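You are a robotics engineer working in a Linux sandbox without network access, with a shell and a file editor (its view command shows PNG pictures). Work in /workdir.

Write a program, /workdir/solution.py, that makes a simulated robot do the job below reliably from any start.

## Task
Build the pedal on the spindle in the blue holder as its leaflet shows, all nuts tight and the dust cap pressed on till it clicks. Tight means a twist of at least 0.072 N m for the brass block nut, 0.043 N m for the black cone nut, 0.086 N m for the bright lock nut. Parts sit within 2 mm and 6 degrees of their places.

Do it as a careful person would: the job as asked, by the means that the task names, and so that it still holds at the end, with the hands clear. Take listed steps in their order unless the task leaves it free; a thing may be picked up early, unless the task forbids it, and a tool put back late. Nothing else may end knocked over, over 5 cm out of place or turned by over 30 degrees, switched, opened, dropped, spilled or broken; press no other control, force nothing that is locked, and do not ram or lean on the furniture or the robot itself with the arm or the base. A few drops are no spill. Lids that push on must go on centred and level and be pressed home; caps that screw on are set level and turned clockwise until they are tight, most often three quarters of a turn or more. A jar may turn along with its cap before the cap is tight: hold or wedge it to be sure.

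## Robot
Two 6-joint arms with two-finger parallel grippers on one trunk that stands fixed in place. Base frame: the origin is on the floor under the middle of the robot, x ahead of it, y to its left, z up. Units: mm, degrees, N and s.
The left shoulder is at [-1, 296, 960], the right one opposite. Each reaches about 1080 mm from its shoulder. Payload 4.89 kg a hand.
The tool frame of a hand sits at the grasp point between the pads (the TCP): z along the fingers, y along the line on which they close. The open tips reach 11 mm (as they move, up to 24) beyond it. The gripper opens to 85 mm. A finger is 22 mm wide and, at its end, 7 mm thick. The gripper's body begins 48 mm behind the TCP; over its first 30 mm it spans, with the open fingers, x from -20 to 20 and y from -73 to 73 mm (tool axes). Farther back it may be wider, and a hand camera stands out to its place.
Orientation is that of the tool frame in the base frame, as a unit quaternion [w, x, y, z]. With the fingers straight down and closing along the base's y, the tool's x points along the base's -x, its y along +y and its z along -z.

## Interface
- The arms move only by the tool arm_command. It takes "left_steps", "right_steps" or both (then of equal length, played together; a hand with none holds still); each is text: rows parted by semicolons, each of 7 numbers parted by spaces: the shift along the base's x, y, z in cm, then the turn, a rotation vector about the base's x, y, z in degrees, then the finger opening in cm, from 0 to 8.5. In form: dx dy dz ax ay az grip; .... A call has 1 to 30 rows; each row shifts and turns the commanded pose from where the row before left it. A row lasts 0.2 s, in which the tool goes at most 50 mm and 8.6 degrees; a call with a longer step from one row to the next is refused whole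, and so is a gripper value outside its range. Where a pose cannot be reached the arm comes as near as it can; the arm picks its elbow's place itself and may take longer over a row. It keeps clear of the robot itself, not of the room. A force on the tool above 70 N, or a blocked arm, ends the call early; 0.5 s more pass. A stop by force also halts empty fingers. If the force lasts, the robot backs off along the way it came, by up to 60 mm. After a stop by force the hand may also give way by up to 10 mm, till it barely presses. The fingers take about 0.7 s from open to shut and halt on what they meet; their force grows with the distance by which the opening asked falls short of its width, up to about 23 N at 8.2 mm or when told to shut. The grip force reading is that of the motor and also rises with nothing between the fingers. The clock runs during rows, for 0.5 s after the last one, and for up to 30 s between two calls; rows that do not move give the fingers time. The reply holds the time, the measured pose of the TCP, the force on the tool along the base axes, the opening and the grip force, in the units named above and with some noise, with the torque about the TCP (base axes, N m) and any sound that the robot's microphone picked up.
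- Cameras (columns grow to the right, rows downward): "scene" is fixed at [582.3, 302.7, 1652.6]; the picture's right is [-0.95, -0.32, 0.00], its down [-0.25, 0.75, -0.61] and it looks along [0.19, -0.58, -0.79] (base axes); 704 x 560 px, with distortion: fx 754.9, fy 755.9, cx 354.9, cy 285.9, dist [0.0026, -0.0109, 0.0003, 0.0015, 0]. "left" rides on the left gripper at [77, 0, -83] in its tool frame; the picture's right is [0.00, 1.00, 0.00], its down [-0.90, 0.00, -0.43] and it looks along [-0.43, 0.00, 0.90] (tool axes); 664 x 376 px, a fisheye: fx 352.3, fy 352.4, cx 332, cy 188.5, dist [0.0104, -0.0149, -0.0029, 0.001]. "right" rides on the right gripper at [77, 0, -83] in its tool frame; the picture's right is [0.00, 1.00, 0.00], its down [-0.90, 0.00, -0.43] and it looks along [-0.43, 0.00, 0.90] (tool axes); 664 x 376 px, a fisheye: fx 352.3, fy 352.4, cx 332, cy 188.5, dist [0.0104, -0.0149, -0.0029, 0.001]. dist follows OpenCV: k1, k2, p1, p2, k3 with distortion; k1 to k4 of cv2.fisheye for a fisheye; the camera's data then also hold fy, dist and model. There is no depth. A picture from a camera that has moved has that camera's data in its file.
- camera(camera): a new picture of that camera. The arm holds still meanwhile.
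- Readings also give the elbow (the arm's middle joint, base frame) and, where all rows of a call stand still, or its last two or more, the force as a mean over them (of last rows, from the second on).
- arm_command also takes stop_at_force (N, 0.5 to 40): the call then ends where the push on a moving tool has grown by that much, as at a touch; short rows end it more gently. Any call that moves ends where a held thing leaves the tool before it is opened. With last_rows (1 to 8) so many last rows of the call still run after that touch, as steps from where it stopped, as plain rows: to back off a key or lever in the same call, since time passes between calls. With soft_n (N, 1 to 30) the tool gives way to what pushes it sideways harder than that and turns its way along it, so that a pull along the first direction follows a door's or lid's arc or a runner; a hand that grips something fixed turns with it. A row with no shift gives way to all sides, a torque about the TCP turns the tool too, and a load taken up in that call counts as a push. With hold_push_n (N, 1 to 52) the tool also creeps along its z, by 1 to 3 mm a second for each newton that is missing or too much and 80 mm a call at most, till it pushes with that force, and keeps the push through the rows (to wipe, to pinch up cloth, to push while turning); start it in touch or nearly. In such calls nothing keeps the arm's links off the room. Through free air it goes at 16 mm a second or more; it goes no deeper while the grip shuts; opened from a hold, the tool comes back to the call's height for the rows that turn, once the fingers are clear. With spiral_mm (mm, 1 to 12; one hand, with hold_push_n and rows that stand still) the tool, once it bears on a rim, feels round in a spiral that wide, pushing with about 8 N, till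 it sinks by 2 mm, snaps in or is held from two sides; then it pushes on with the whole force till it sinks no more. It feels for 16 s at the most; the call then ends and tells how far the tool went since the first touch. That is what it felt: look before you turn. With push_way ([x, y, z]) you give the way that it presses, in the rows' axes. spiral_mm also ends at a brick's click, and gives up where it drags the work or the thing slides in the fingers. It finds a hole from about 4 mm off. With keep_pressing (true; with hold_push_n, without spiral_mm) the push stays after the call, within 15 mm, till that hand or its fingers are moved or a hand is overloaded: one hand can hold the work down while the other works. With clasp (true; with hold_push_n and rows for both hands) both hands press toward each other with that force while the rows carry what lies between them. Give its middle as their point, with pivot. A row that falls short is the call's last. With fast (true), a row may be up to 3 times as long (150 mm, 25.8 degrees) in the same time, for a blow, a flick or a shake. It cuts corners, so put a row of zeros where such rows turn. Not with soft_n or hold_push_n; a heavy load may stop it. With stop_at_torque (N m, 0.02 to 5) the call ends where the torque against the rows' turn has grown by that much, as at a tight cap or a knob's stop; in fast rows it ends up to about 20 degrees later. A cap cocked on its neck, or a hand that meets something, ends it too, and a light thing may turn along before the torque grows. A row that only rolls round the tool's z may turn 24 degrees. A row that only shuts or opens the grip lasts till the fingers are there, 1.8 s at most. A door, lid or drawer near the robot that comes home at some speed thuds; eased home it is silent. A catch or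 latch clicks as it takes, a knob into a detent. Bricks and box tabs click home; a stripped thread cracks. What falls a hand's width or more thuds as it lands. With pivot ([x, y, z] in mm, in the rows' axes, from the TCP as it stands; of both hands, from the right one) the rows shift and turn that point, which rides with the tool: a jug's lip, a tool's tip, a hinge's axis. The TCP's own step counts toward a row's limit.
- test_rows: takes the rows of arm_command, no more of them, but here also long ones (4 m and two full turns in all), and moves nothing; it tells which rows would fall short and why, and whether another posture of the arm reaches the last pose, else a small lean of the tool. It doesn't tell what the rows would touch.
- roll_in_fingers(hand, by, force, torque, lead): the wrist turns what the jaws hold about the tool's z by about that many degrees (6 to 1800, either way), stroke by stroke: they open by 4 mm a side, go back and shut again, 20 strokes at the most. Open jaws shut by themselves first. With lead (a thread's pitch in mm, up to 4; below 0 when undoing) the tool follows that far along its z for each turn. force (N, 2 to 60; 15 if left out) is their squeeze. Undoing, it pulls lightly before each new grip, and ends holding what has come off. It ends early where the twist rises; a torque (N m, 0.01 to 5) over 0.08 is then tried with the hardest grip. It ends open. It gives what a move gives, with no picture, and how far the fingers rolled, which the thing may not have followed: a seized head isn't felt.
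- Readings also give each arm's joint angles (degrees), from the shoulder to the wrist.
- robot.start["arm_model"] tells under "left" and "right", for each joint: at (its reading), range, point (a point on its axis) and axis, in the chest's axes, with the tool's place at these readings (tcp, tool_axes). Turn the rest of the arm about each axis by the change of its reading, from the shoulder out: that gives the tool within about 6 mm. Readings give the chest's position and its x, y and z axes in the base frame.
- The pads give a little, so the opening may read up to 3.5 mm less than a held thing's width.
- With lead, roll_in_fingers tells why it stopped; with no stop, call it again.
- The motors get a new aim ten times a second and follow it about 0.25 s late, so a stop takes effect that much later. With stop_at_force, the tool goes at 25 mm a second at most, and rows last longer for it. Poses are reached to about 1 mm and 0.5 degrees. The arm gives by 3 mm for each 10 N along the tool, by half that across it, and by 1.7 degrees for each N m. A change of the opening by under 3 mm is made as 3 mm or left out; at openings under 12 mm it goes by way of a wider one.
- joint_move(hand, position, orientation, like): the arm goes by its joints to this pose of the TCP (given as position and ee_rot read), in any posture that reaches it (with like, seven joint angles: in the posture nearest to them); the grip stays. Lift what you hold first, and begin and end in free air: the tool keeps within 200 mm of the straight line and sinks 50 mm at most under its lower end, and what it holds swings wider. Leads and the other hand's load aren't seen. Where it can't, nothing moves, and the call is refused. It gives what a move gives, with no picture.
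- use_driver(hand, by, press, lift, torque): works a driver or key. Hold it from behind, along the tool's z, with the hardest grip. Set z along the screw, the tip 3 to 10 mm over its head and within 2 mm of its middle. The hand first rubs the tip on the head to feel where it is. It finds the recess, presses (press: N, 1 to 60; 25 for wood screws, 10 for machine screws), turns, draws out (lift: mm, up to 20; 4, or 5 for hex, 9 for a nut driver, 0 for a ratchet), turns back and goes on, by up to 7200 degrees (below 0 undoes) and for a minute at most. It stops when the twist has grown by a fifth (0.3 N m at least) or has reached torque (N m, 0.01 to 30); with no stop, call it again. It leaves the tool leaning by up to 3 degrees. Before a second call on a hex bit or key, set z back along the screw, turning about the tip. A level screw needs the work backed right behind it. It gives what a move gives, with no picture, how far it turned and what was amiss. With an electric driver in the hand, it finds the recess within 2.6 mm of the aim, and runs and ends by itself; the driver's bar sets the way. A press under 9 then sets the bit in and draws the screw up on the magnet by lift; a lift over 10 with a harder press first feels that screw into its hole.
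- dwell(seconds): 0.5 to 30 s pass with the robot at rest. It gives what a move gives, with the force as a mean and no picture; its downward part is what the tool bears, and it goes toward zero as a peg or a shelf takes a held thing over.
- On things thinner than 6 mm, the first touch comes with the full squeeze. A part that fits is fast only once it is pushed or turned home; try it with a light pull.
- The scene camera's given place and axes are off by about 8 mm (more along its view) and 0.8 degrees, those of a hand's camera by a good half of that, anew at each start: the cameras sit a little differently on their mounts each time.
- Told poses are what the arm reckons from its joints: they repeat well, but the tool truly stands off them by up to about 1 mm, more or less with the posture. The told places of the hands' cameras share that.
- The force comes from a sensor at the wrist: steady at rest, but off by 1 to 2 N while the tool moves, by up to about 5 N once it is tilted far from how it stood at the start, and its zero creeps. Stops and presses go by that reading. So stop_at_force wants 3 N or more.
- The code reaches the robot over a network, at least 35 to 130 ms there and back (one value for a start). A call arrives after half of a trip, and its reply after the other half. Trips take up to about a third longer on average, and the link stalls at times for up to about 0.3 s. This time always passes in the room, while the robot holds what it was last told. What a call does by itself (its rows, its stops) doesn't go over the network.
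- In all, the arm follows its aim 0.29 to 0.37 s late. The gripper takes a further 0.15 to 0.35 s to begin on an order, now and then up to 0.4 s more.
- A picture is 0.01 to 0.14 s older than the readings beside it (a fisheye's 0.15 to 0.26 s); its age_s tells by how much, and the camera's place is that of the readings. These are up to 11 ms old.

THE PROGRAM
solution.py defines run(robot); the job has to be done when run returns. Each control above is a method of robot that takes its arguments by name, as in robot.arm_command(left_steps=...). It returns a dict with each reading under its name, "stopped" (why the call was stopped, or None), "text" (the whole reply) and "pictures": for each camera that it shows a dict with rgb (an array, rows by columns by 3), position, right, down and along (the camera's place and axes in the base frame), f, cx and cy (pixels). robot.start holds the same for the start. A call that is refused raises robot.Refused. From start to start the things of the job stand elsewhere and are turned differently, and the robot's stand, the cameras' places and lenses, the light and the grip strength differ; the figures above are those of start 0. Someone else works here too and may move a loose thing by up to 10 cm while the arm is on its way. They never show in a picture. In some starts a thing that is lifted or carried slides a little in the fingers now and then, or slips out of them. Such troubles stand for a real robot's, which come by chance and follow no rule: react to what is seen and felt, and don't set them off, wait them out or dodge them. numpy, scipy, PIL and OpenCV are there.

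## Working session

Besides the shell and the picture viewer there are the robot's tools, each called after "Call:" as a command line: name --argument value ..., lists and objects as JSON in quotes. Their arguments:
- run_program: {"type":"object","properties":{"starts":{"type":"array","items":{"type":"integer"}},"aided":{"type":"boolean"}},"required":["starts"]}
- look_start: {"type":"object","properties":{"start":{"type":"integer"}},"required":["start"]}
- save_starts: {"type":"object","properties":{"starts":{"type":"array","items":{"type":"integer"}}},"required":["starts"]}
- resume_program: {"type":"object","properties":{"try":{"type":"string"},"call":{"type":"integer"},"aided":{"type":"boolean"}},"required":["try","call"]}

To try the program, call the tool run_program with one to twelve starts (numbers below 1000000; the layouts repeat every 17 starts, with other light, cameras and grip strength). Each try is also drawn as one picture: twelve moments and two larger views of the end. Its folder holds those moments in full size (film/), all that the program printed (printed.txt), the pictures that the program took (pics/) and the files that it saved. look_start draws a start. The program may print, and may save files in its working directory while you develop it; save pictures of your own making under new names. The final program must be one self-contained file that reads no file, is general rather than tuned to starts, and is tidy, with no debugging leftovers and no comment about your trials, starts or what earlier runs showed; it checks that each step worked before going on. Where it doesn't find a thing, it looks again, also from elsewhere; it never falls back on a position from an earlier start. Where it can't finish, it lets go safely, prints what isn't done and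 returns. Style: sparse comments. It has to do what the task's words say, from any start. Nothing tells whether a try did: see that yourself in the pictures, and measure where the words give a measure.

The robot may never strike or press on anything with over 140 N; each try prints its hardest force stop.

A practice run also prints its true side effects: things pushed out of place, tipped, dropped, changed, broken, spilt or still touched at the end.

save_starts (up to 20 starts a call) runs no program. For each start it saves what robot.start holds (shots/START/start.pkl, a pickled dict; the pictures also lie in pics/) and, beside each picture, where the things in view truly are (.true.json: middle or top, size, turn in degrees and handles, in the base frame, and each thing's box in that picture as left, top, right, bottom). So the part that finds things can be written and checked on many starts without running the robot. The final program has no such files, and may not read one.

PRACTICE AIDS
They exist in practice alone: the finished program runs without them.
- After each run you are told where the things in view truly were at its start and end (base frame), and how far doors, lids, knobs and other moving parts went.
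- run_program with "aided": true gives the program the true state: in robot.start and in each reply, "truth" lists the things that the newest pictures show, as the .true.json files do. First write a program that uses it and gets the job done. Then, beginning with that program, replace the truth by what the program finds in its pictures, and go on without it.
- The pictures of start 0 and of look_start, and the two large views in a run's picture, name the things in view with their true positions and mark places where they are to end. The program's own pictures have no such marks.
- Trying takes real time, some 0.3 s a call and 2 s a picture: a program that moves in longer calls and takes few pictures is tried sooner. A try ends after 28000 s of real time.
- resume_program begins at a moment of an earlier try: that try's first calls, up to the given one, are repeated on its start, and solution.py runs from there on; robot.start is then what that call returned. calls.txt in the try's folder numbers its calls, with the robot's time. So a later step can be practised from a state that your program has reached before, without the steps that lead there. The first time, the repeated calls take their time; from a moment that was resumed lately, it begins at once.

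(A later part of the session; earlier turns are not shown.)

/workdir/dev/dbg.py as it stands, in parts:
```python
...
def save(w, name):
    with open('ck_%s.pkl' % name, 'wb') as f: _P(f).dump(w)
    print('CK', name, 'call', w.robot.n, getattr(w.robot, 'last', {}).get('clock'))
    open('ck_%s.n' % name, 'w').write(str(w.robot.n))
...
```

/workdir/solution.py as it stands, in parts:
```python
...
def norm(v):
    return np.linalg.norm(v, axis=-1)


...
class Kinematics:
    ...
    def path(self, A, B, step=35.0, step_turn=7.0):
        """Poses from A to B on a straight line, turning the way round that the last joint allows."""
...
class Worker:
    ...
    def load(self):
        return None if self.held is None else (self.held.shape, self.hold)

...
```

Call:
run_program --starts '[119,120,121,122,123,124,125,126,127,128]'

```text
start 119: the program ran to its end; ended at 1717 s after 975 calls; force stops 0; side effects: none; picture: runs/077_start119/film.png
truly, at the start (base frame, mm): dust seal middle [774.0, -515.0, 759.0], turned -77.0 degrees; ball cage middle [759.0, -452.0, 759.0], turned -77.0 degrees; ball cage middle [867.0, -360.0, 759.0], turned -77.0 degrees; pedal cup middle [835.0, -501.0, 762.0], turned -77.0 degrees; pedal cup middle [821.0, -437.0, 758.0], turned -77.0 degrees; pedal cage frame middle [932.0, -220.0, 790.0], turned -145.0 degrees; chrome barrel middle [769.0, -149.0, 792.0], turned -94.0 degrees; tread block middle [992.0, -8.0, 781.0], turned -93.0 degrees; tread block middle [989.0, -119.0, 762.0], turned -5.0 degrees; outer end plate middle [846.0, -57.0, 759.0], turned -94.0 degrees; spindle washer middle [896.0, -487.0, 758.0], turned -77.0 degrees; brass block nut middle [724.0, -18.0, 761.0], turned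 -94.0 degrees; brass block nut middle [719.0, -78.0, 761.0], turned -94.0 degrees; black cone nut middle [881.0, -423.0, 761.0], turned -77.0 degrees; bright lock nut middle [957.0, -462.0, 760.0], turned -77.0 degrees; black dust cap middle [717.0, -261.0, 752.0], turned -77.0 degrees
truly, at the end (base frame, mm): dust seal middle [825.0, -265.0, 772.0], turned -77.0 degrees; ball cage middle [825.0, -265.0, 776.0], turned -68.0 degrees; pedal cup middle [825.0, -265.0, 779.0], turned -77.0 degrees; pedal cup middle [825.0, -265.0, 860.0], turned -88.0 degrees; pedal cage frame middle [825.0, -265.0, 824.0], turned 89.0 degrees; chrome barrel middle [825.0, -265.0, 820.0], turned -89.0 degrees; tread block middle [826.0, -239.0, 820.0], turned 89.0 degrees; tread block middle [826.0, -291.0, 820.0], turned -90.0 degrees; outer end plate middle [826.0, -265.0, 862.0], turned 89.0 degrees; brass block nut middle [825.0, -291.0, 868.0], turned 139.0 degrees; brass block nut middle [825.0, -239.0, 868.0], turned -113.0 degrees; black cone nut middle [825.0, -265.0, 871.0], turned -90.0 degrees; black dust cap middle [825.0, -265.0, 877.0], turned -74.0 degrees; block board middle [819.0, -90.0, 754.0], turned -94.0 degrees; bearing board middle [852.0, -430.0, 750.0], turned -77.0 degrees
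The pedal is built.

start 120: the program ran to its end; ended at 1787 s after 1082 calls; force stops 0; side effects: none; picture: runs/077_start120/film.png
truly, at the start (base frame, mm): dust seal middle [460.0, -609.0, 759.0], turned -95.0 degrees; ball cage middle [466.0, -544.0, 759.0], turned -95.0 degrees; ball cage middle [595.0, -490.0, 759.0], turned -95.0 degrees; pedal cup middle [523.0, -614.0, 762.0], turned -95.0 degrees; pedal cup middle [528.0, -549.0, 758.0], turned -95.0 degrees; pedal cage frame middle [744.0, -386.0, 790.0], turned -127.0 degrees; chrome barrel middle [635.0, -255.0, 792.0], turned -98.0 degrees; tread block middle [835.0, -397.0, 781.0], turned -145.0 degrees; tread block middle [729.0, -364.0, 754.0], turned -37.0 degrees; outer end plate middle [718.0, -169.0, 759.0], turned -98.0 degrees; spindle washer middle [585.0, -619.0, 758.0], turned -95.0 degrees; brass block nut middle [598.0, -121.0, 761.0], turned -98.0 degrees; brass block nut middle [590.0, -181.0, 761.0], turned -98.0 degrees; black cone nut middle [590.0, -554.0, 761.0], turned -95.0 degrees; bright lock nut middle [651.0, -614.0, 760.0], turned -95.0 degrees; black dust cap middle [678.0, -140.0, 761.0], turned 67.0 degrees
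truly, at the end (base frame, mm): dust seal middle [675.0, -365.0, 772.0], turned -91.0 degrees; ball cage middle [675.0, -365.0, 776.0], turned -91.0 degrees; ball cage middle [675.0, -365.0, 863.0], turned -89.0 degrees; pedal cup middle [675.0, -365.0, 779.0], turned -91.0 degrees; pedal cup middle [675.0, -365.0, 860.0], turned -84.0 degrees; pedal cage frame middle [675.0, -365.0, 824.0], turned 92.0 degrees; chrome barrel middle [675.0, -365.0, 820.0], turned -104.0 degrees; tread block middle [674.0, -339.0, 820.0], turned -87.0 degrees; tread block middle [676.0, -390.0, 820.0], turned 90.0 degrees; outer end plate middle [675.0, -365.0, 862.0], turned -89.0 degrees; spindle washer middle [675.0, -365.0, 876.0], turned -110.0 degrees; brass block nut middle [674.0, -339.0, 868.0], turned -103.0 degrees; brass block nut middle [676.0, -391.0, 868.0], turned -106.0 degrees; black cone nut middle [675.0, -365.0, 871.0], turned -90.0 degrees; bright lock nut middle [675.0, -365.0, 880.0], turned -105.0 degrees; black dust cap middle [675.0, -365.0, 877.0], turned 67.0 degrees
Trying again: the hand met something on its way to the brass nut
Trying again: the hand met something on its way to the brass nut
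The pedal is built.

start 121: the program ran to its end; ended at 1705 s after 1038 calls; force stops 0; side effects: none; picture: runs/077_start121/film.png
truly, at the start (base frame, mm): dust seal middle [485.0, -507.0, 759.0], turned -89.0 degrees; ball cage middle [484.0, -442.0, 759.0], turned -89.0 degrees; ball cage middle [608.0, -376.0, 759.0], turned -89.0 degrees; pedal cup middle [548.0, -507.0, 762.0], turned -89.0 degrees; pedal cup middle [547.0, -442.0, 758.0], turned -89.0 degrees; pedal cage frame middle [794.0, -263.0, 790.0], turned 174.0 degrees; chrome barrel middle [664.0, -167.0, 792.0], turned -87.0 degrees; tread block middle [607.0, -279.0, 781.0], turned -92.0 degrees; tread block middle [724.0, -303.0, 781.0], turned -110.0 degrees; outer end plate middle [729.0, -66.0, 759.0], turned -87.0 degrees; spindle washer middle [610.0, -506.0, 758.0], turned -89.0 degrees; brass block nut middle [602.0, -43.0, 761.0], turned -87.0 degrees; brass block nut middle [606.0, -103.0, 761.0], turned -87.0 degrees; black cone nut middle [609.0, -441.0, 761.0], turned -89.0 degrees; bright lock nut middle [674.0, -496.0, 760.0], turned -89.0 degrees; black dust cap middle [406.0, -135.0, 752.0], turned -145.0 degrees
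truly, at the end (base frame, mm): dust seal middle [676.0, -265.0, 772.0], turned -105.0 degrees; ball cage middle [675.0, -265.0, 776.0], turned -109.0 degrees; ball cage middle [675.0, -266.0, 863.0], turned -112.0 degrees; pedal cup middle [675.0, -265.0, 779.0], turned -118.0 degrees; pedal cup middle [675.0, -265.0, 860.0], turned -88.0 degrees; pedal cage frame middle [675.0, -266.0, 824.0], turned 90.0 degrees; chrome barrel middle [676.0, -265.0, 820.0], turned -91.0 degrees; tread block middle [675.0, -291.0, 820.0], turned -90.0 degrees; tread block middle [675.0, -240.0, 820.0], turned -88.0 degrees; outer end plate middle [675.0, -266.0, 862.0], turned -90.0 degrees; spindle washer middle [675.0, -265.0, 876.0], turned -117.0 degrees; brass block nut middle [675.0, -240.0, 868.0], turned 66.0 degrees; brass block nut middle [675.0, -292.0, 868.0], turned -106.0 degrees; black cone nut middle [675.0, -265.0, 871.0], turned -92.0 degrees; black dust cap middle [675.0, -265.0, 877.0], turned -144.0 degrees; bearing board middle [579.0, -441.0, 750.0], turned -89.0 degrees
The pedal is built.

start 122: the program ran to its end; ended at 1548 s after 907 calls; force stops 0; side effects: none; picture: runs/077_start122/film.png
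truly, at the start (base frame, mm): dust seal middle [664.0, -631.0, 759.0], turned -92.0 degrees; ball cage middle [665.0, -566.0, 759.0], turned -92.0 degrees; ball cage middle [792.0, -504.0, 759.0], turned -92.0 degrees; pedal cup middle [727.0, -632.0, 762.0], turned -92.0 degrees; pedal cup middle [728.0, -567.0, 758.0], turned -92.0 degrees; pedal cage frame middle [858.0, -327.0, 790.0], turned 125.0 degrees; chrome barrel middle [729.0, -250.0, 792.0], turned -90.0 degrees; tread block middle [559.0, -463.0, 781.0], turned 144.0 degrees; tread block middle [854.0, -103.0, 790.0], turned 98.0 degrees; outer end plate middle [798.0, -153.0, 759.0], turned -90.0 degrees; spindle washer middle [789.0, -634.0, 758.0], turned -92.0 degrees; brass block nut middle [673.0, -123.0, 761.0], turned -90.0 degrees; brass block nut middle [673.0, -183.0, 761.0], turned -90.0 degrees; black cone nut middle [790.0, -569.0, 761.0], turned -92.0 degrees; bright lock nut middle [854.0, -626.0, 760.0], turned -92.0 degrees; black dust cap middle [599.0, -368.0, 752.0], turned 92.0 degrees
truly, at the end (base frame, mm): dust seal middle [725.0, -365.0, 772.0], turned -93.0 degrees; ball cage middle [726.0, -365.0, 776.0], turned -93.0 degrees; pedal cup middle [726.0, -365.0, 779.0], turned -93.0 degrees; pedal cup middle [726.0, -365.0, 860.0], turned -88.0 degrees; pedal cage frame middle [726.0, -365.0, 824.0], turned 89.0 degrees; chrome barrel middle [726.0, -365.0, 820.0], turned -87.0 degrees; tread block middle [725.0, -391.0, 820.0], turned 89.0 degrees; tread block middle [726.0, -340.0, 820.0], turned 89.0 degrees; outer end plate middle [726.0, -365.0, 862.0], turned -91.0 degrees; brass block nut middle [726.0, -339.0, 868.0], turned 179.0 degrees; brass block nut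 middle [725.0, -391.0, 868.0], turned -110.0 degrees; black cone nut middle [725.0, -365.0, 871.0], turned -91.0 degrees; black dust cap middle [725.0, -365.0, 877.0], turned 93.0 degrees; block board middle [773.0, -188.0, 754.0], turned -90.0 degrees; bearing board middle [760.0, -568.0, 750.0], turned -92.0 degrees
The pedal is built.

start 123: the program ran to its end; ended at 1830 s after 1121 calls; force stops 1, the hardest at 72 N; side effects: none; picture: runs/077_start123/film.png
truly, at the start (base frame, mm): dust seal middle [691.0, -578.0, 759.0], turned -81.0 degrees; ball cage middle [681.0, -514.0, 759.0], turned -81.0 degrees; ball cage middle [794.0, -429.0, 759.0], turned -81.0 degrees; pedal cup middle [753.0, -568.0, 762.0], turned -81.0 degrees; pedal cup middle [743.0, -503.0, 758.0], turned -81.0 degrees; pedal cage frame middle [747.0, -191.0, 753.0], turned -3.0 degrees; chrome barrel middle [741.0, -207.0, 792.0], turned -92.0 degrees; tread block middle [593.0, -115.0, 781.0], turned -94.0 degrees; tread block middle [872.0, -63.0, 790.0], turned 103.0 degrees; outer end plate middle [814.0, -112.0, 759.0], turned -92.0 degrees; brass block nut middle [690.0, -78.0, 761.0], turned -92.0 degrees; brass block nut middle [688.0, -138.0, 761.0], turned -92.0 degrees; black cone nut middle [804.0, -494.0, 761.0], turned -81.0 degrees; bright lock nut middle [877.0, -537.0, 760.0], turned -81.0 degrees; black dust cap middle [844.0, -332.0, 752.0], turned -53.0 degrees
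truly, at the end (base frame, mm): dust seal middle [775.0, -315.0, 772.0], turned -70.0 degrees; pedal cup middle [775.0, -315.0, 779.0], turned -77.0 degrees; pedal cup middle [774.0, -315.0, 860.0], turned -70.0 degrees; pedal cage frame middle [775.0, -315.0, 824.0], turned -91.0 degrees; tread block middle [775.0, -289.0, 820.0], turned -91.0 degrees; tread block middle [774.0, -341.0, 820.0], turned 88.0 degrees; outer end plate middle [774.0, -315.0, 862.0], turned -91.0 degrees; black cone nut middle [775.0, -315.0, 871.0], turned -90.0 degrees; black dust cap middle [775.0, -315.0, 878.0], turned -105.0 degrees; block board middle [788.0, -146.0, 754.0], turned -92.0 degrees; bearing board middle [775.0, -498.0, 750.0], turned -81.0 degrees
The pedal is built.

start 124: the program ran to its end; ended at 1776 s after 1068 calls; force stops 0; side effects: none; picture: runs/077_start124/film.png
truly, at the start (base frame, mm): dust seal middle [621.0, -572.0, 759.0], turned -90.0 degrees; ball cage middle [621.0, -507.0, 759.0], turned -90.0 degrees; ball cage middle [746.0, -443.0, 759.0], turned -90.0 degrees; pedal cup middle [684.0, -572.0, 762.0], turned -90.0 degrees; pedal cup middle [684.0, -507.0, 758.0], turned -90.0 degrees; pedal cage frame middle [849.0, -161.0, 770.0], turned -85.0 degrees; chrome barrel middle [623.0, -195.0, 792.0], turned -91.0 degrees; tread block middle [600.0, -244.0, 751.0], turned -9.0 degrees; tread block middle [844.0, -254.0, 781.0], turned 152.0 degrees; outer end plate middle [696.0, -100.0, 759.0], turned -91.0 degrees; spindle washer middle [746.0, -573.0, 758.0], turned -90.0 degrees; brass block nut middle [571.0, -67.0, 761.0], turned -91.0 degrees; brass block nut middle [570.0, -127.0, 761.0], turned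 -91.0 degrees; black cone nut middle [746.0, -508.0, 761.0], turned -90.0 degrees; bright lock nut middle [811.0, -563.0, 760.0], turned -90.0 degrees; black dust cap middle [573.0, -362.0, 752.0], turned -161.0 degrees
truly, at the end (base frame, mm): dust seal middle [675.0, -315.0, 772.0], turned -92.0 degrees; ball cage middle [675.0, -315.0, 776.0], turned -92.0 degrees; pedal cup middle [675.0, -315.0, 779.0], turned -92.0 degrees; pedal cup middle [675.0, -315.0, 860.0], turned -87.0 degrees; pedal cage frame middle [675.0, -315.0, 824.0], turned -90.0 degrees; chrome barrel middle [675.0, -315.0, 820.0], turned -94.0 degrees; tread block middle [675.0, -341.0, 820.0], turned 90.0 degrees; tread block middle [675.0, -290.0, 820.0], turned 89.0 degrees; outer end plate middle [675.0, -316.0, 862.0], turned -90.0 degrees; brass block nut middle [675.0, -289.0, 868.0], turned -109.0 degrees; brass block nut middle [675.0, -341.0, 868.0], turned -111.0 degrees; black cone nut middle [675.0, -315.0, 871.0], turned -90.0 degrees; black dust cap middle [675.0, -315.0, 878.0], turned -166.0 degrees; block board middle [670.0, -134.0, 754.0], turned -91.0 degrees; bearing board middle [716.0, -507.0, 750.0], turned -90.0 degrees; worn pulley middle [600.0, 245.0, 761.0], turned -90.0 degrees
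The pedal is built.

start 125: the program ran to its end; ended at 1561 s after 921 calls; force stops 0; side effects: none; picture: runs/077_start125/film.png
truly, at the start (base frame, mm): dust seal middle [530.0, -642.0, 759.0], turned -90.0 degrees; ball cage middle [530.0, -577.0, 759.0], turned -90.0 degrees; ball cage middle [655.0, -511.0, 759.0], turned -90.0 degrees; pedal cup middle [593.0, -642.0, 762.0], turned -90.0 degrees; pedal cup middle [593.0, -577.0, 758.0], turned -90.0 degrees; pedal cage frame middle [812.0, -455.0, 790.0], turned 166.0 degrees; chrome barrel middle [715.0, -290.0, 792.0], turned -92.0 degrees; tread block middle [786.0, -399.0, 781.0], turned -37.0 degrees; tread block middle [546.0, -231.0, 781.0], turned -114.0 degrees; outer end plate middle [788.0, -196.0, 759.0], turned -92.0 degrees; spindle washer middle [655.0, -641.0, 758.0], turned -90.0 degrees; brass block nut middle [665.0, -161.0, 761.0], turned -92.0 degrees; brass block nut middle [662.0, -221.0, 761.0], turned -92.0 degrees; black cone nut middle [655.0, -576.0, 761.0], turned -90.0 degrees; bright lock nut middle [720.0, -631.0, 760.0], turned -90.0 degrees; black dust cap middle [851.0, -391.0, 752.0], turned 140.0 degrees
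truly, at the end (base frame, mm): dust seal middle [725.0, -415.0, 772.0], turned -75.0 degrees; ball cage middle [725.0, -415.0, 776.0], turned -75.0 degrees; ball cage middle [726.0, -415.0, 863.0], turned -110.0 degrees; pedal cup middle [725.0, -415.0, 779.0], turned -75.0 degrees; pedal cup middle [726.0, -415.0, 860.0], turned -90.0 degrees; pedal cage frame middle [726.0, -415.0, 824.0], turned 90.0 degrees; chrome barrel middle [726.0, -415.0, 820.0], turned -89.0 degrees; tread block middle [726.0, -390.0, 820.0], turned -91.0 degrees; tread block middle [725.0, -441.0, 820.0], turned -91.0 degrees; outer end plate middle [726.0, -416.0, 862.0], turned -90.0 degrees; spindle washer middle [725.0, -415.0, 876.0], turned -111.0 degrees; brass block nut middle [726.0, -389.0, 868.0], turned 152.0 degrees; brass block nut middle [726.0, -441.0, 868.0], turned -105.0 degrees; black cone nut middle [725.0, -415.0, 871.0], turned -91.0 degrees; bright lock nut middle [725.0, -415.0, 880.0], turned -107.0 degrees; black dust cap middle [725.0, -415.0, 877.0], turned 136.0 degrees
The pedal is built.

start 126: the program ran to its end; ended at 1728 s after 1024 calls; force stops 0; side effects: none; picture: runs/077_start126/film.png
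truly, at the start (base frame, mm): dust seal middle [715.0, -512.0, 759.0], turned -97.0 degrees; ball cage middle [723.0, -448.0, 759.0], turned -97.0 degrees; ball cage middle [855.0, -399.0, 759.0], turned -97.0 degrees; pedal cup middle [777.0, -520.0, 762.0], turned -97.0 degrees; pedal cup middle [785.0, -455.0, 758.0], turned -97.0 degrees; pedal cage frame middle [603.0, -56.0, 790.0], turned 177.0 degrees; chrome barrel middle [765.0, -156.0, 792.0], turned -90.0 degrees; tread block middle [615.0, -275.0, 781.0], turned 164.0 degrees; tread block middle [698.0, -297.0, 781.0], turned 112.0 degrees; outer end plate middle [836.0, -59.0, 759.0], turned -90.0 degrees; spindle washer middle [839.0, -528.0, 758.0], turned -97.0 degrees; brass block nut middle [711.0, -29.0, 761.0], turned -90.0 degrees; brass block nut middle [711.0, -89.0, 761.0], turned -90.0 degrees; black cone nut middle [847.0, -463.0, 761.0], turned -97.0 degrees; bright lock nut middle [904.0, -526.0, 760.0], turned -97.0 degrees; black dust cap middle [617.0, -188.0, 752.0], turned -58.0 degrees
truly, at the end (base frame, mm): dust seal middle [775.0, -265.0, 772.0], turned -91.0 degrees; pedal cup middle [775.0, -265.0, 779.0], turned -91.0 degrees; pedal cup middle [776.0, -265.0, 860.0], turned -89.0 degrees; pedal cage frame middle [776.0, -265.0, 824.0], turned 88.0 degrees; chrome barrel middle [775.0, -265.0, 820.0], turned -91.0 degrees; tread block middle [775.0, -291.0, 820.0], turned 92.0 degrees; tread block middle [776.0, -239.0, 820.0], turned 89.0 degrees; outer end plate middle [776.0, -265.0, 862.0], turned 89.0 degrees; black cone nut middle [775.0, -265.0, 871.0], turned -90.0 degrees; black dust cap middle [775.0, -265.0, 877.0], turned -56.0 degrees; block board middle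 [811.0, -94.0, 754.0], turned -90.0 degrees; bearing board middle [817.0, -459.0, 750.0], turned -97.0 degrees
Trying again: the barrel did not go down its rod
The pedal is built.

start 127: the program ran to its end; ended at 1728 s after 1043 calls; force stops 0; side effects: none; picture: runs/077_start127/film.png
truly, at the start (base frame, mm): dust seal middle [634.0, -627.0, 759.0], turned -77.0 degrees; ball cage middle [619.0, -563.0, 759.0], turned -77.0 degrees; ball cage middle [726.0, -472.0, 759.0], turned -77.0 degrees; pedal cup middle [695.0, -613.0, 762.0], turned -77.0 degrees; pedal cup middle [680.0, -549.0, 758.0], turned -77.0 degrees; pedal cage frame middle [679.0, -301.0, 764.0], turned -128.0 degrees; chrome barrel middle [701.0, -246.0, 792.0], turned -90.0 degrees; tread block middle [837.0, -318.0, 781.0], turned -170.0 degrees; tread block middle [936.0, -104.0, 752.0], turned -81.0 degrees; outer end plate middle [772.0, -150.0, 759.0], turned -90.0 degrees; spindle washer middle [755.0, -599.0, 758.0], turned -77.0 degrees; brass block nut middle [647.0, -119.0, 761.0], turned -90.0 degrees; brass block nut middle [646.0, -179.0, 761.0], turned -90.0 degrees; black cone nut middle [741.0, -535.0, 761.0], turned -77.0 degrees; bright lock nut middle [816.0, -575.0, 760.0], turned -77.0 degrees; black dust cap middle [770.0, -274.0, 761.0], turned -164.0 degrees
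truly, at the end (base frame, mm): dust seal middle [725.0, -364.0, 772.0], turned -81.0 degrees; ball cage middle [725.0, -364.0, 776.0], turned -72.0 degrees; pedal cup middle [725.0, -364.0, 779.0], turned -81.0 degrees; pedal cup middle [725.0, -364.0, 860.0], turned -89.0 degrees; pedal cage frame middle [725.0, -365.0, 824.0], turned 91.0 degrees; chrome barrel middle [725.0, -364.0, 820.0], turned -90.0 degrees; tread block middle [724.0, -339.0, 820.0], turned -88.0 degrees; tread block middle [725.0, -390.0, 820.0], turned -90.0 degrees; outer end plate middle [725.0, -365.0, 862.0], turned -89.0 degrees; brass block nut middle [724.0, -339.0, 868.0], turned 176.0 degrees; brass block nut middle [725.0, -391.0, 868.0], turned -109.0 degrees; black cone nut middle [725.0, -365.0, 871.0], turned -30.0 degrees; black dust cap middle [725.0, -365.0, 877.0], turned -165.0 degrees; bearing board middle [711.0, -542.0, 750.0], turned -77.0 degrees; block board middle [745.0, -185.0, 754.0], turned -90.0 degrees
The pedal is built.

start 128: the program ran to its end; ended at 1516 s after 936 calls; force stops 0; side effects: none; picture: runs/077_start128/film.png
truly, at the start (base frame, mm): dust seal middle [547.0, -614.0, 759.0], turned -96.0 degrees; ball cage middle [554.0, -549.0, 759.0], turned -96.0 degrees; ball cage middle [685.0, -497.0, 759.0], turned -96.0 degrees; pedal cup middle [610.0, -620.0, 762.0], turned -96.0 degrees; pedal cup middle [617.0, -556.0, 758.0], turned -96.0 degrees; pedal cage frame middle [850.0, -341.0, 790.0], turned -151.0 degrees; chrome barrel middle [716.0, -246.0, 792.0], turned -94.0 degrees; tread block middle [597.0, -318.0, 781.0], turned -145.0 degrees; tread block middle [790.0, -417.0, 781.0], turned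 26.0 degrees; outer end plate middle [792.0, -154.0, 759.0], turned -94.0 degrees; spindle washer middle [672.0, -627.0, 758.0], turned -96.0 degrees; brass block nut middle [669.0, -116.0, 761.0], turned -94.0 degrees; brass block nut middle [665.0, -176.0, 761.0], turned -94.0 degrees; black cone nut middle [679.0, -562.0, 761.0], turned -96.0 degrees; bright lock nut middle [737.0, -624.0, 760.0], turned -96.0 degrees; black dust cap middle [715.0, -204.0, 761.0], turned 27.0 degrees
truly, at the end (base frame, mm): dust seal middle [725.0, -364.0, 772.0], turned -90.0 degrees; ball cage middle [725.0, -365.0, 776.0], turned -90.0 degrees; ball cage middle [725.0, -365.0, 863.0], turned -138.0 degrees; pedal cup middle [725.0, -364.0, 779.0], turned -90.0 degrees; pedal cup middle [725.0, -364.0, 860.0], turned -88.0 degrees; pedal cage frame middle [726.0, -364.0, 824.0], turned 91.0 degrees; chrome barrel middle [726.0, -364.0, 820.0], turned -88.0 degrees; tread block middle [726.0, -390.0, 820.0], turned -90.0 degrees; tread block middle [725.0, -338.0, 820.0], turned 92.0 degrees; outer end plate middle [725.0, -364.0, 862.0], turned -89.0 degrees; spindle washer middle [725.0, -365.0, 876.0], turned -111.0 degrees; brass block nut middle [725.0, -338.0, 868.0], turned 123.0 degrees; brass block nut middle [726.0, -390.0, 868.0], turned -110.0 degrees; black cone nut middle [725.0, -365.0, 871.0], turned -89.0 degrees; bright lock nut middle [725.0, -365.0, 880.0], turned -113.0 degrees; black dust cap middle [725.0, -365.0, 877.0], turned 24.0 degrees
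The pedal is built.
```

```bash
cd /workdir; python - <<'E'
from PIL import Image, ImageDraw
import glob
o=Image.new('RGB',(5*400,2*400))
for k,s in enumerate(range(119,129)):
    f=sorted(glob.glob(f'runs/077_start{s}/film/*.png'))[-1]
    i=Image.open(f).convert('RGB'); i=i.crop((130,100,430,400)).resize((400,400),Image.LANCZOS)
    ImageDraw.Draw(i).text((5,5),str(s),fill=(255,0,0)); o.paste(i,((k%5)*400,(k//5)*400))
o.save('/tmp/ends.png')
E
```

```text
(no output)
```

View /tmp/ends.png

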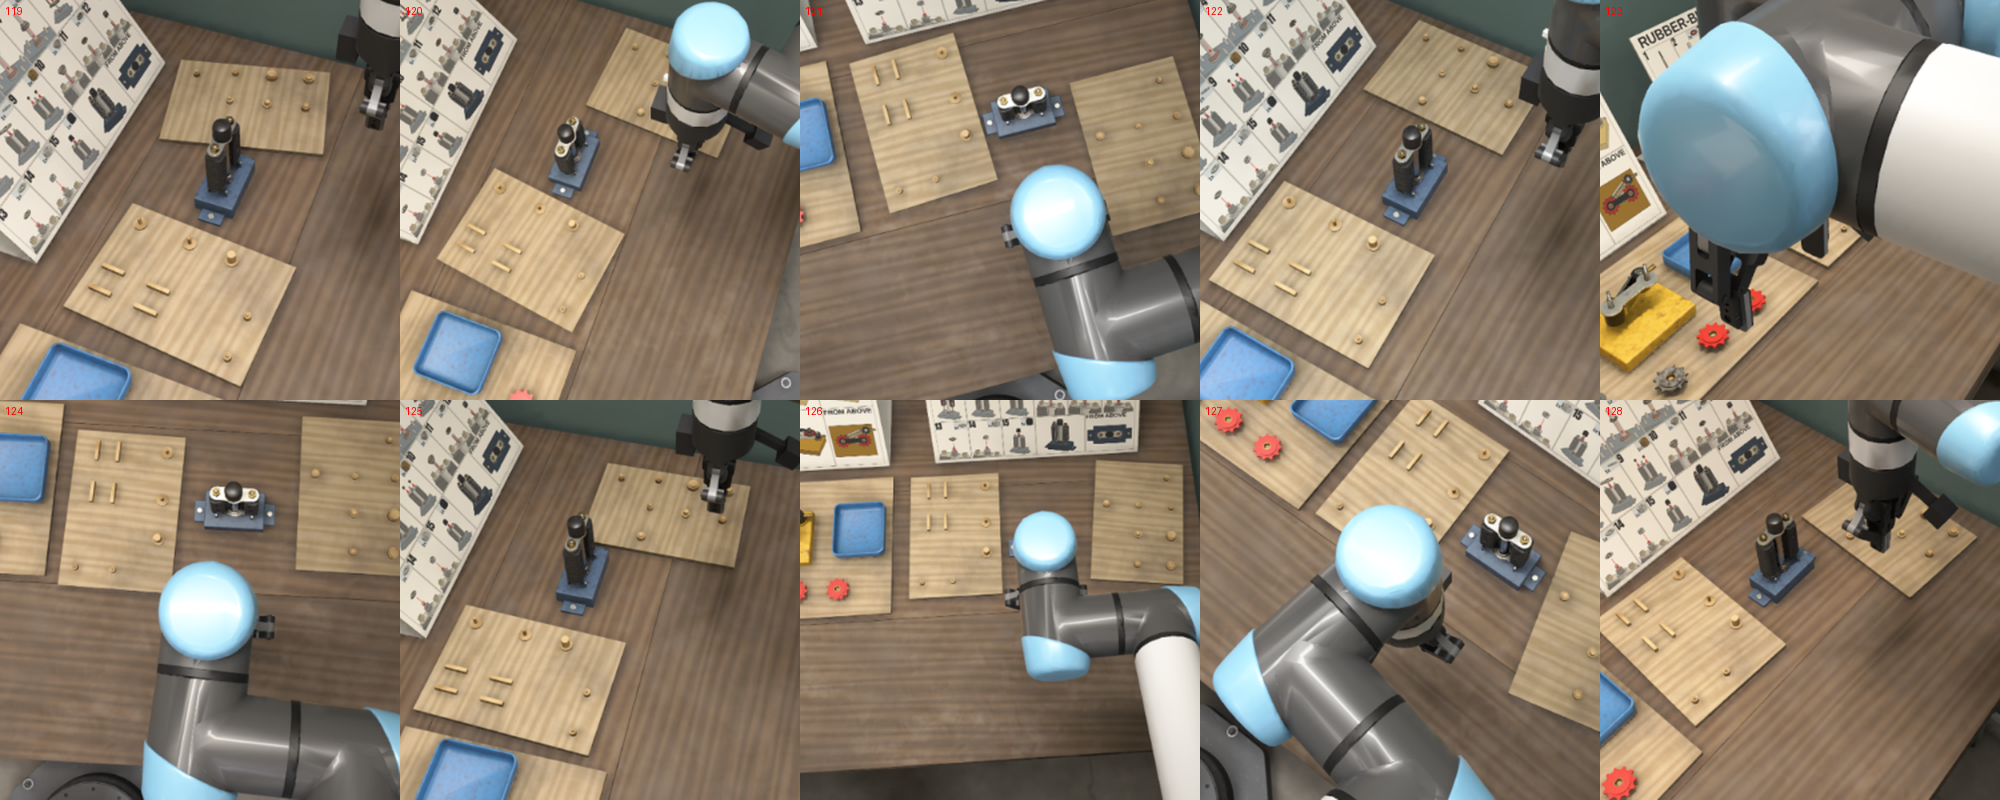

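View /workdir/runs/077_start123/film.png

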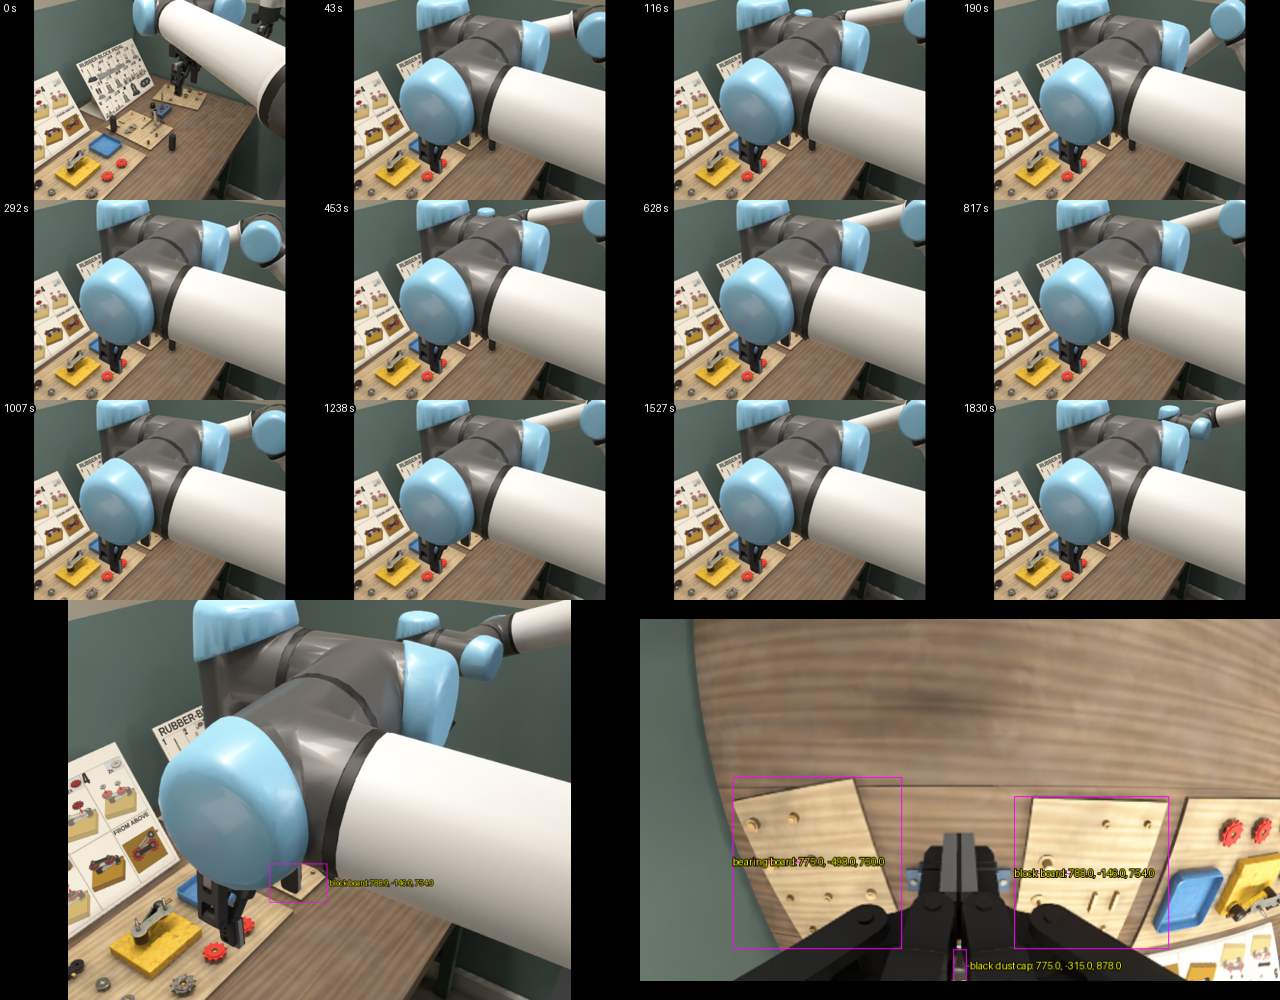

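```bash
cd /workdir; python - <<'E'
from PIL import Image, ImageDraw
import glob, os, json, numpy as np
o=Image.new('RGB',(8*250,4*250))
for r,(s,p) in enumerate(((123,(775,-315,865)),(126,(775,-265,865)))):
    fs=sorted(glob.glob(f'runs/077_start{s}/pics/*_right.png'),key=lambda f:int(os.path.basename(f).split('_')[0]))
    out=[]
    for f in fs:
        j=json.load(open(f[:-3]+'json')); q=np.array([j['right'],j['down'],j['along']])@(np.array(p)-j['position'])
        d=np.linalg.norm(q); rr=np.hypot(*q[:2]); uv=q[:2]/rr*np.arctan2(rr,q[2])*j['f']+[j['cx'],j['cy']]
        if d<240 and 60<uv[0]<600 and 30<uv[1]<345:
            h=50*350/d; i=Image.open(f).convert('RGB').crop((int(uv[0]-h),int(uv[1]-h),int(uv[0]+h),int(uv[1]+h))).resize((250,250),Image.LANCZOS)
            ImageDraw.Draw(i).text((3,3),f'{s} '+os.path.basename(f)[:4],fill=(255,0,0)); out.append(i)
    for k,i in enumerate(out[-16:]): o.paste(i,((k%8)*250,(2*r+k//8)*250))
o.save('/tmp/last.png')
E
grep -v "arm_command$\|camera$\|roll_in_fingers$\|dwell$" runs/077_start123/calls.txt | head
cmp solution.py runs/077_start128/solution.py && echo same-as-run; grep -n -i "dbg\|truth\|open(\|pickle\|imwrite\|trial\|start [0-9]\|run [0-9]" solution.py; grep -n "print(" solution.py; sed -n 1,15p solution.py; grep -c "#" solution.py
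```

```text
same-as-run
2051:        print('The dust seal may not lie flat')
2094:            print('The %s lies %.1f mm high' % (part.name, high))
2173:            print('The %s may not be home: it held %.3f N m, %.1f mm above its place' % (nut.name, max(twists), high))
2282:                print('Trying again:', trouble)
2337:        print('The pedal is built.')
2339:        print('Stopped: %s. Not done: %s.' % (trouble, ', '.join(step.name for step in left)))
"""Builds the rubber-block pedal on the spindle in the blue holder, with the right arm and its hand camera."""
import functools
import itertools
import re

import cv2
import numpy as np
from scipy import ndimage
from scipy.optimize import least_squares
from scipy.spatial import ConvexHull, cKDTree
from scipy.spatial.transform import Rotation as Rot

X, Y, Z = np.eye(3)
DOWN = np.diag([-1.0, 1.0, -1.0])

22
```

View /tmp/last.png

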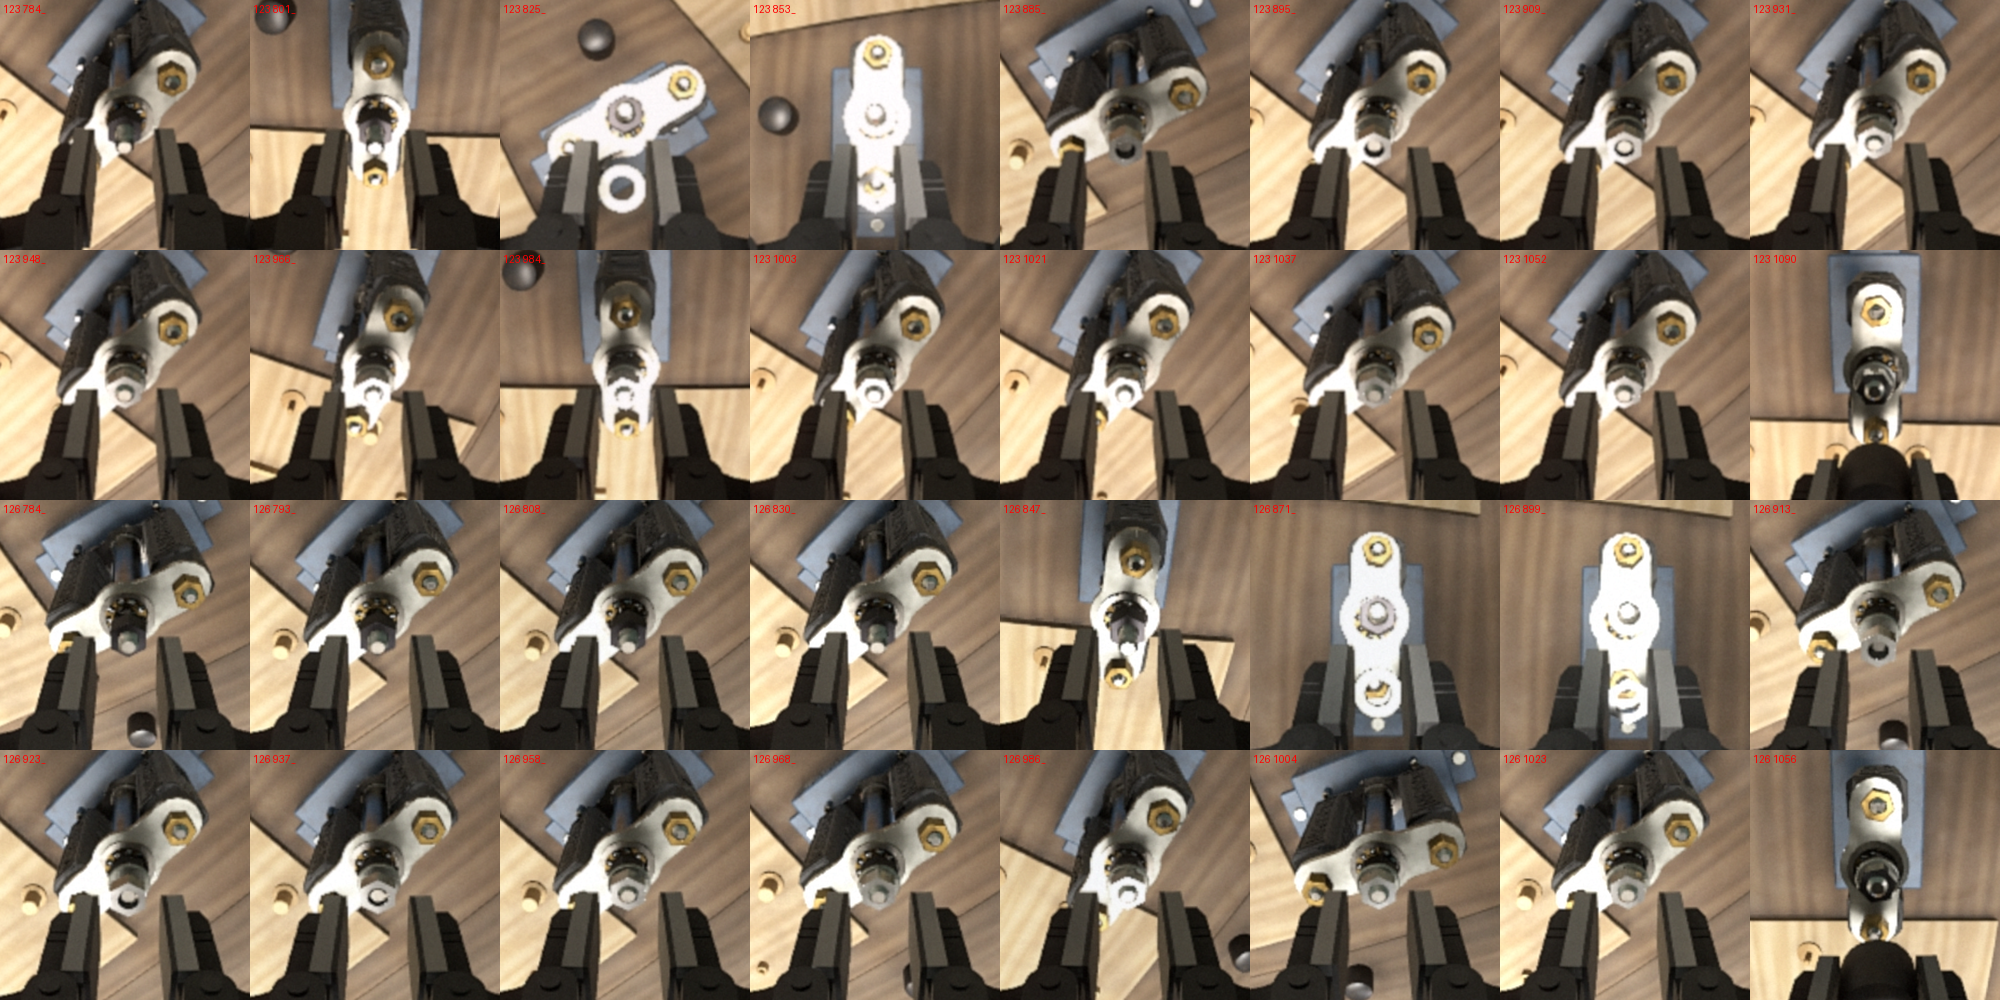

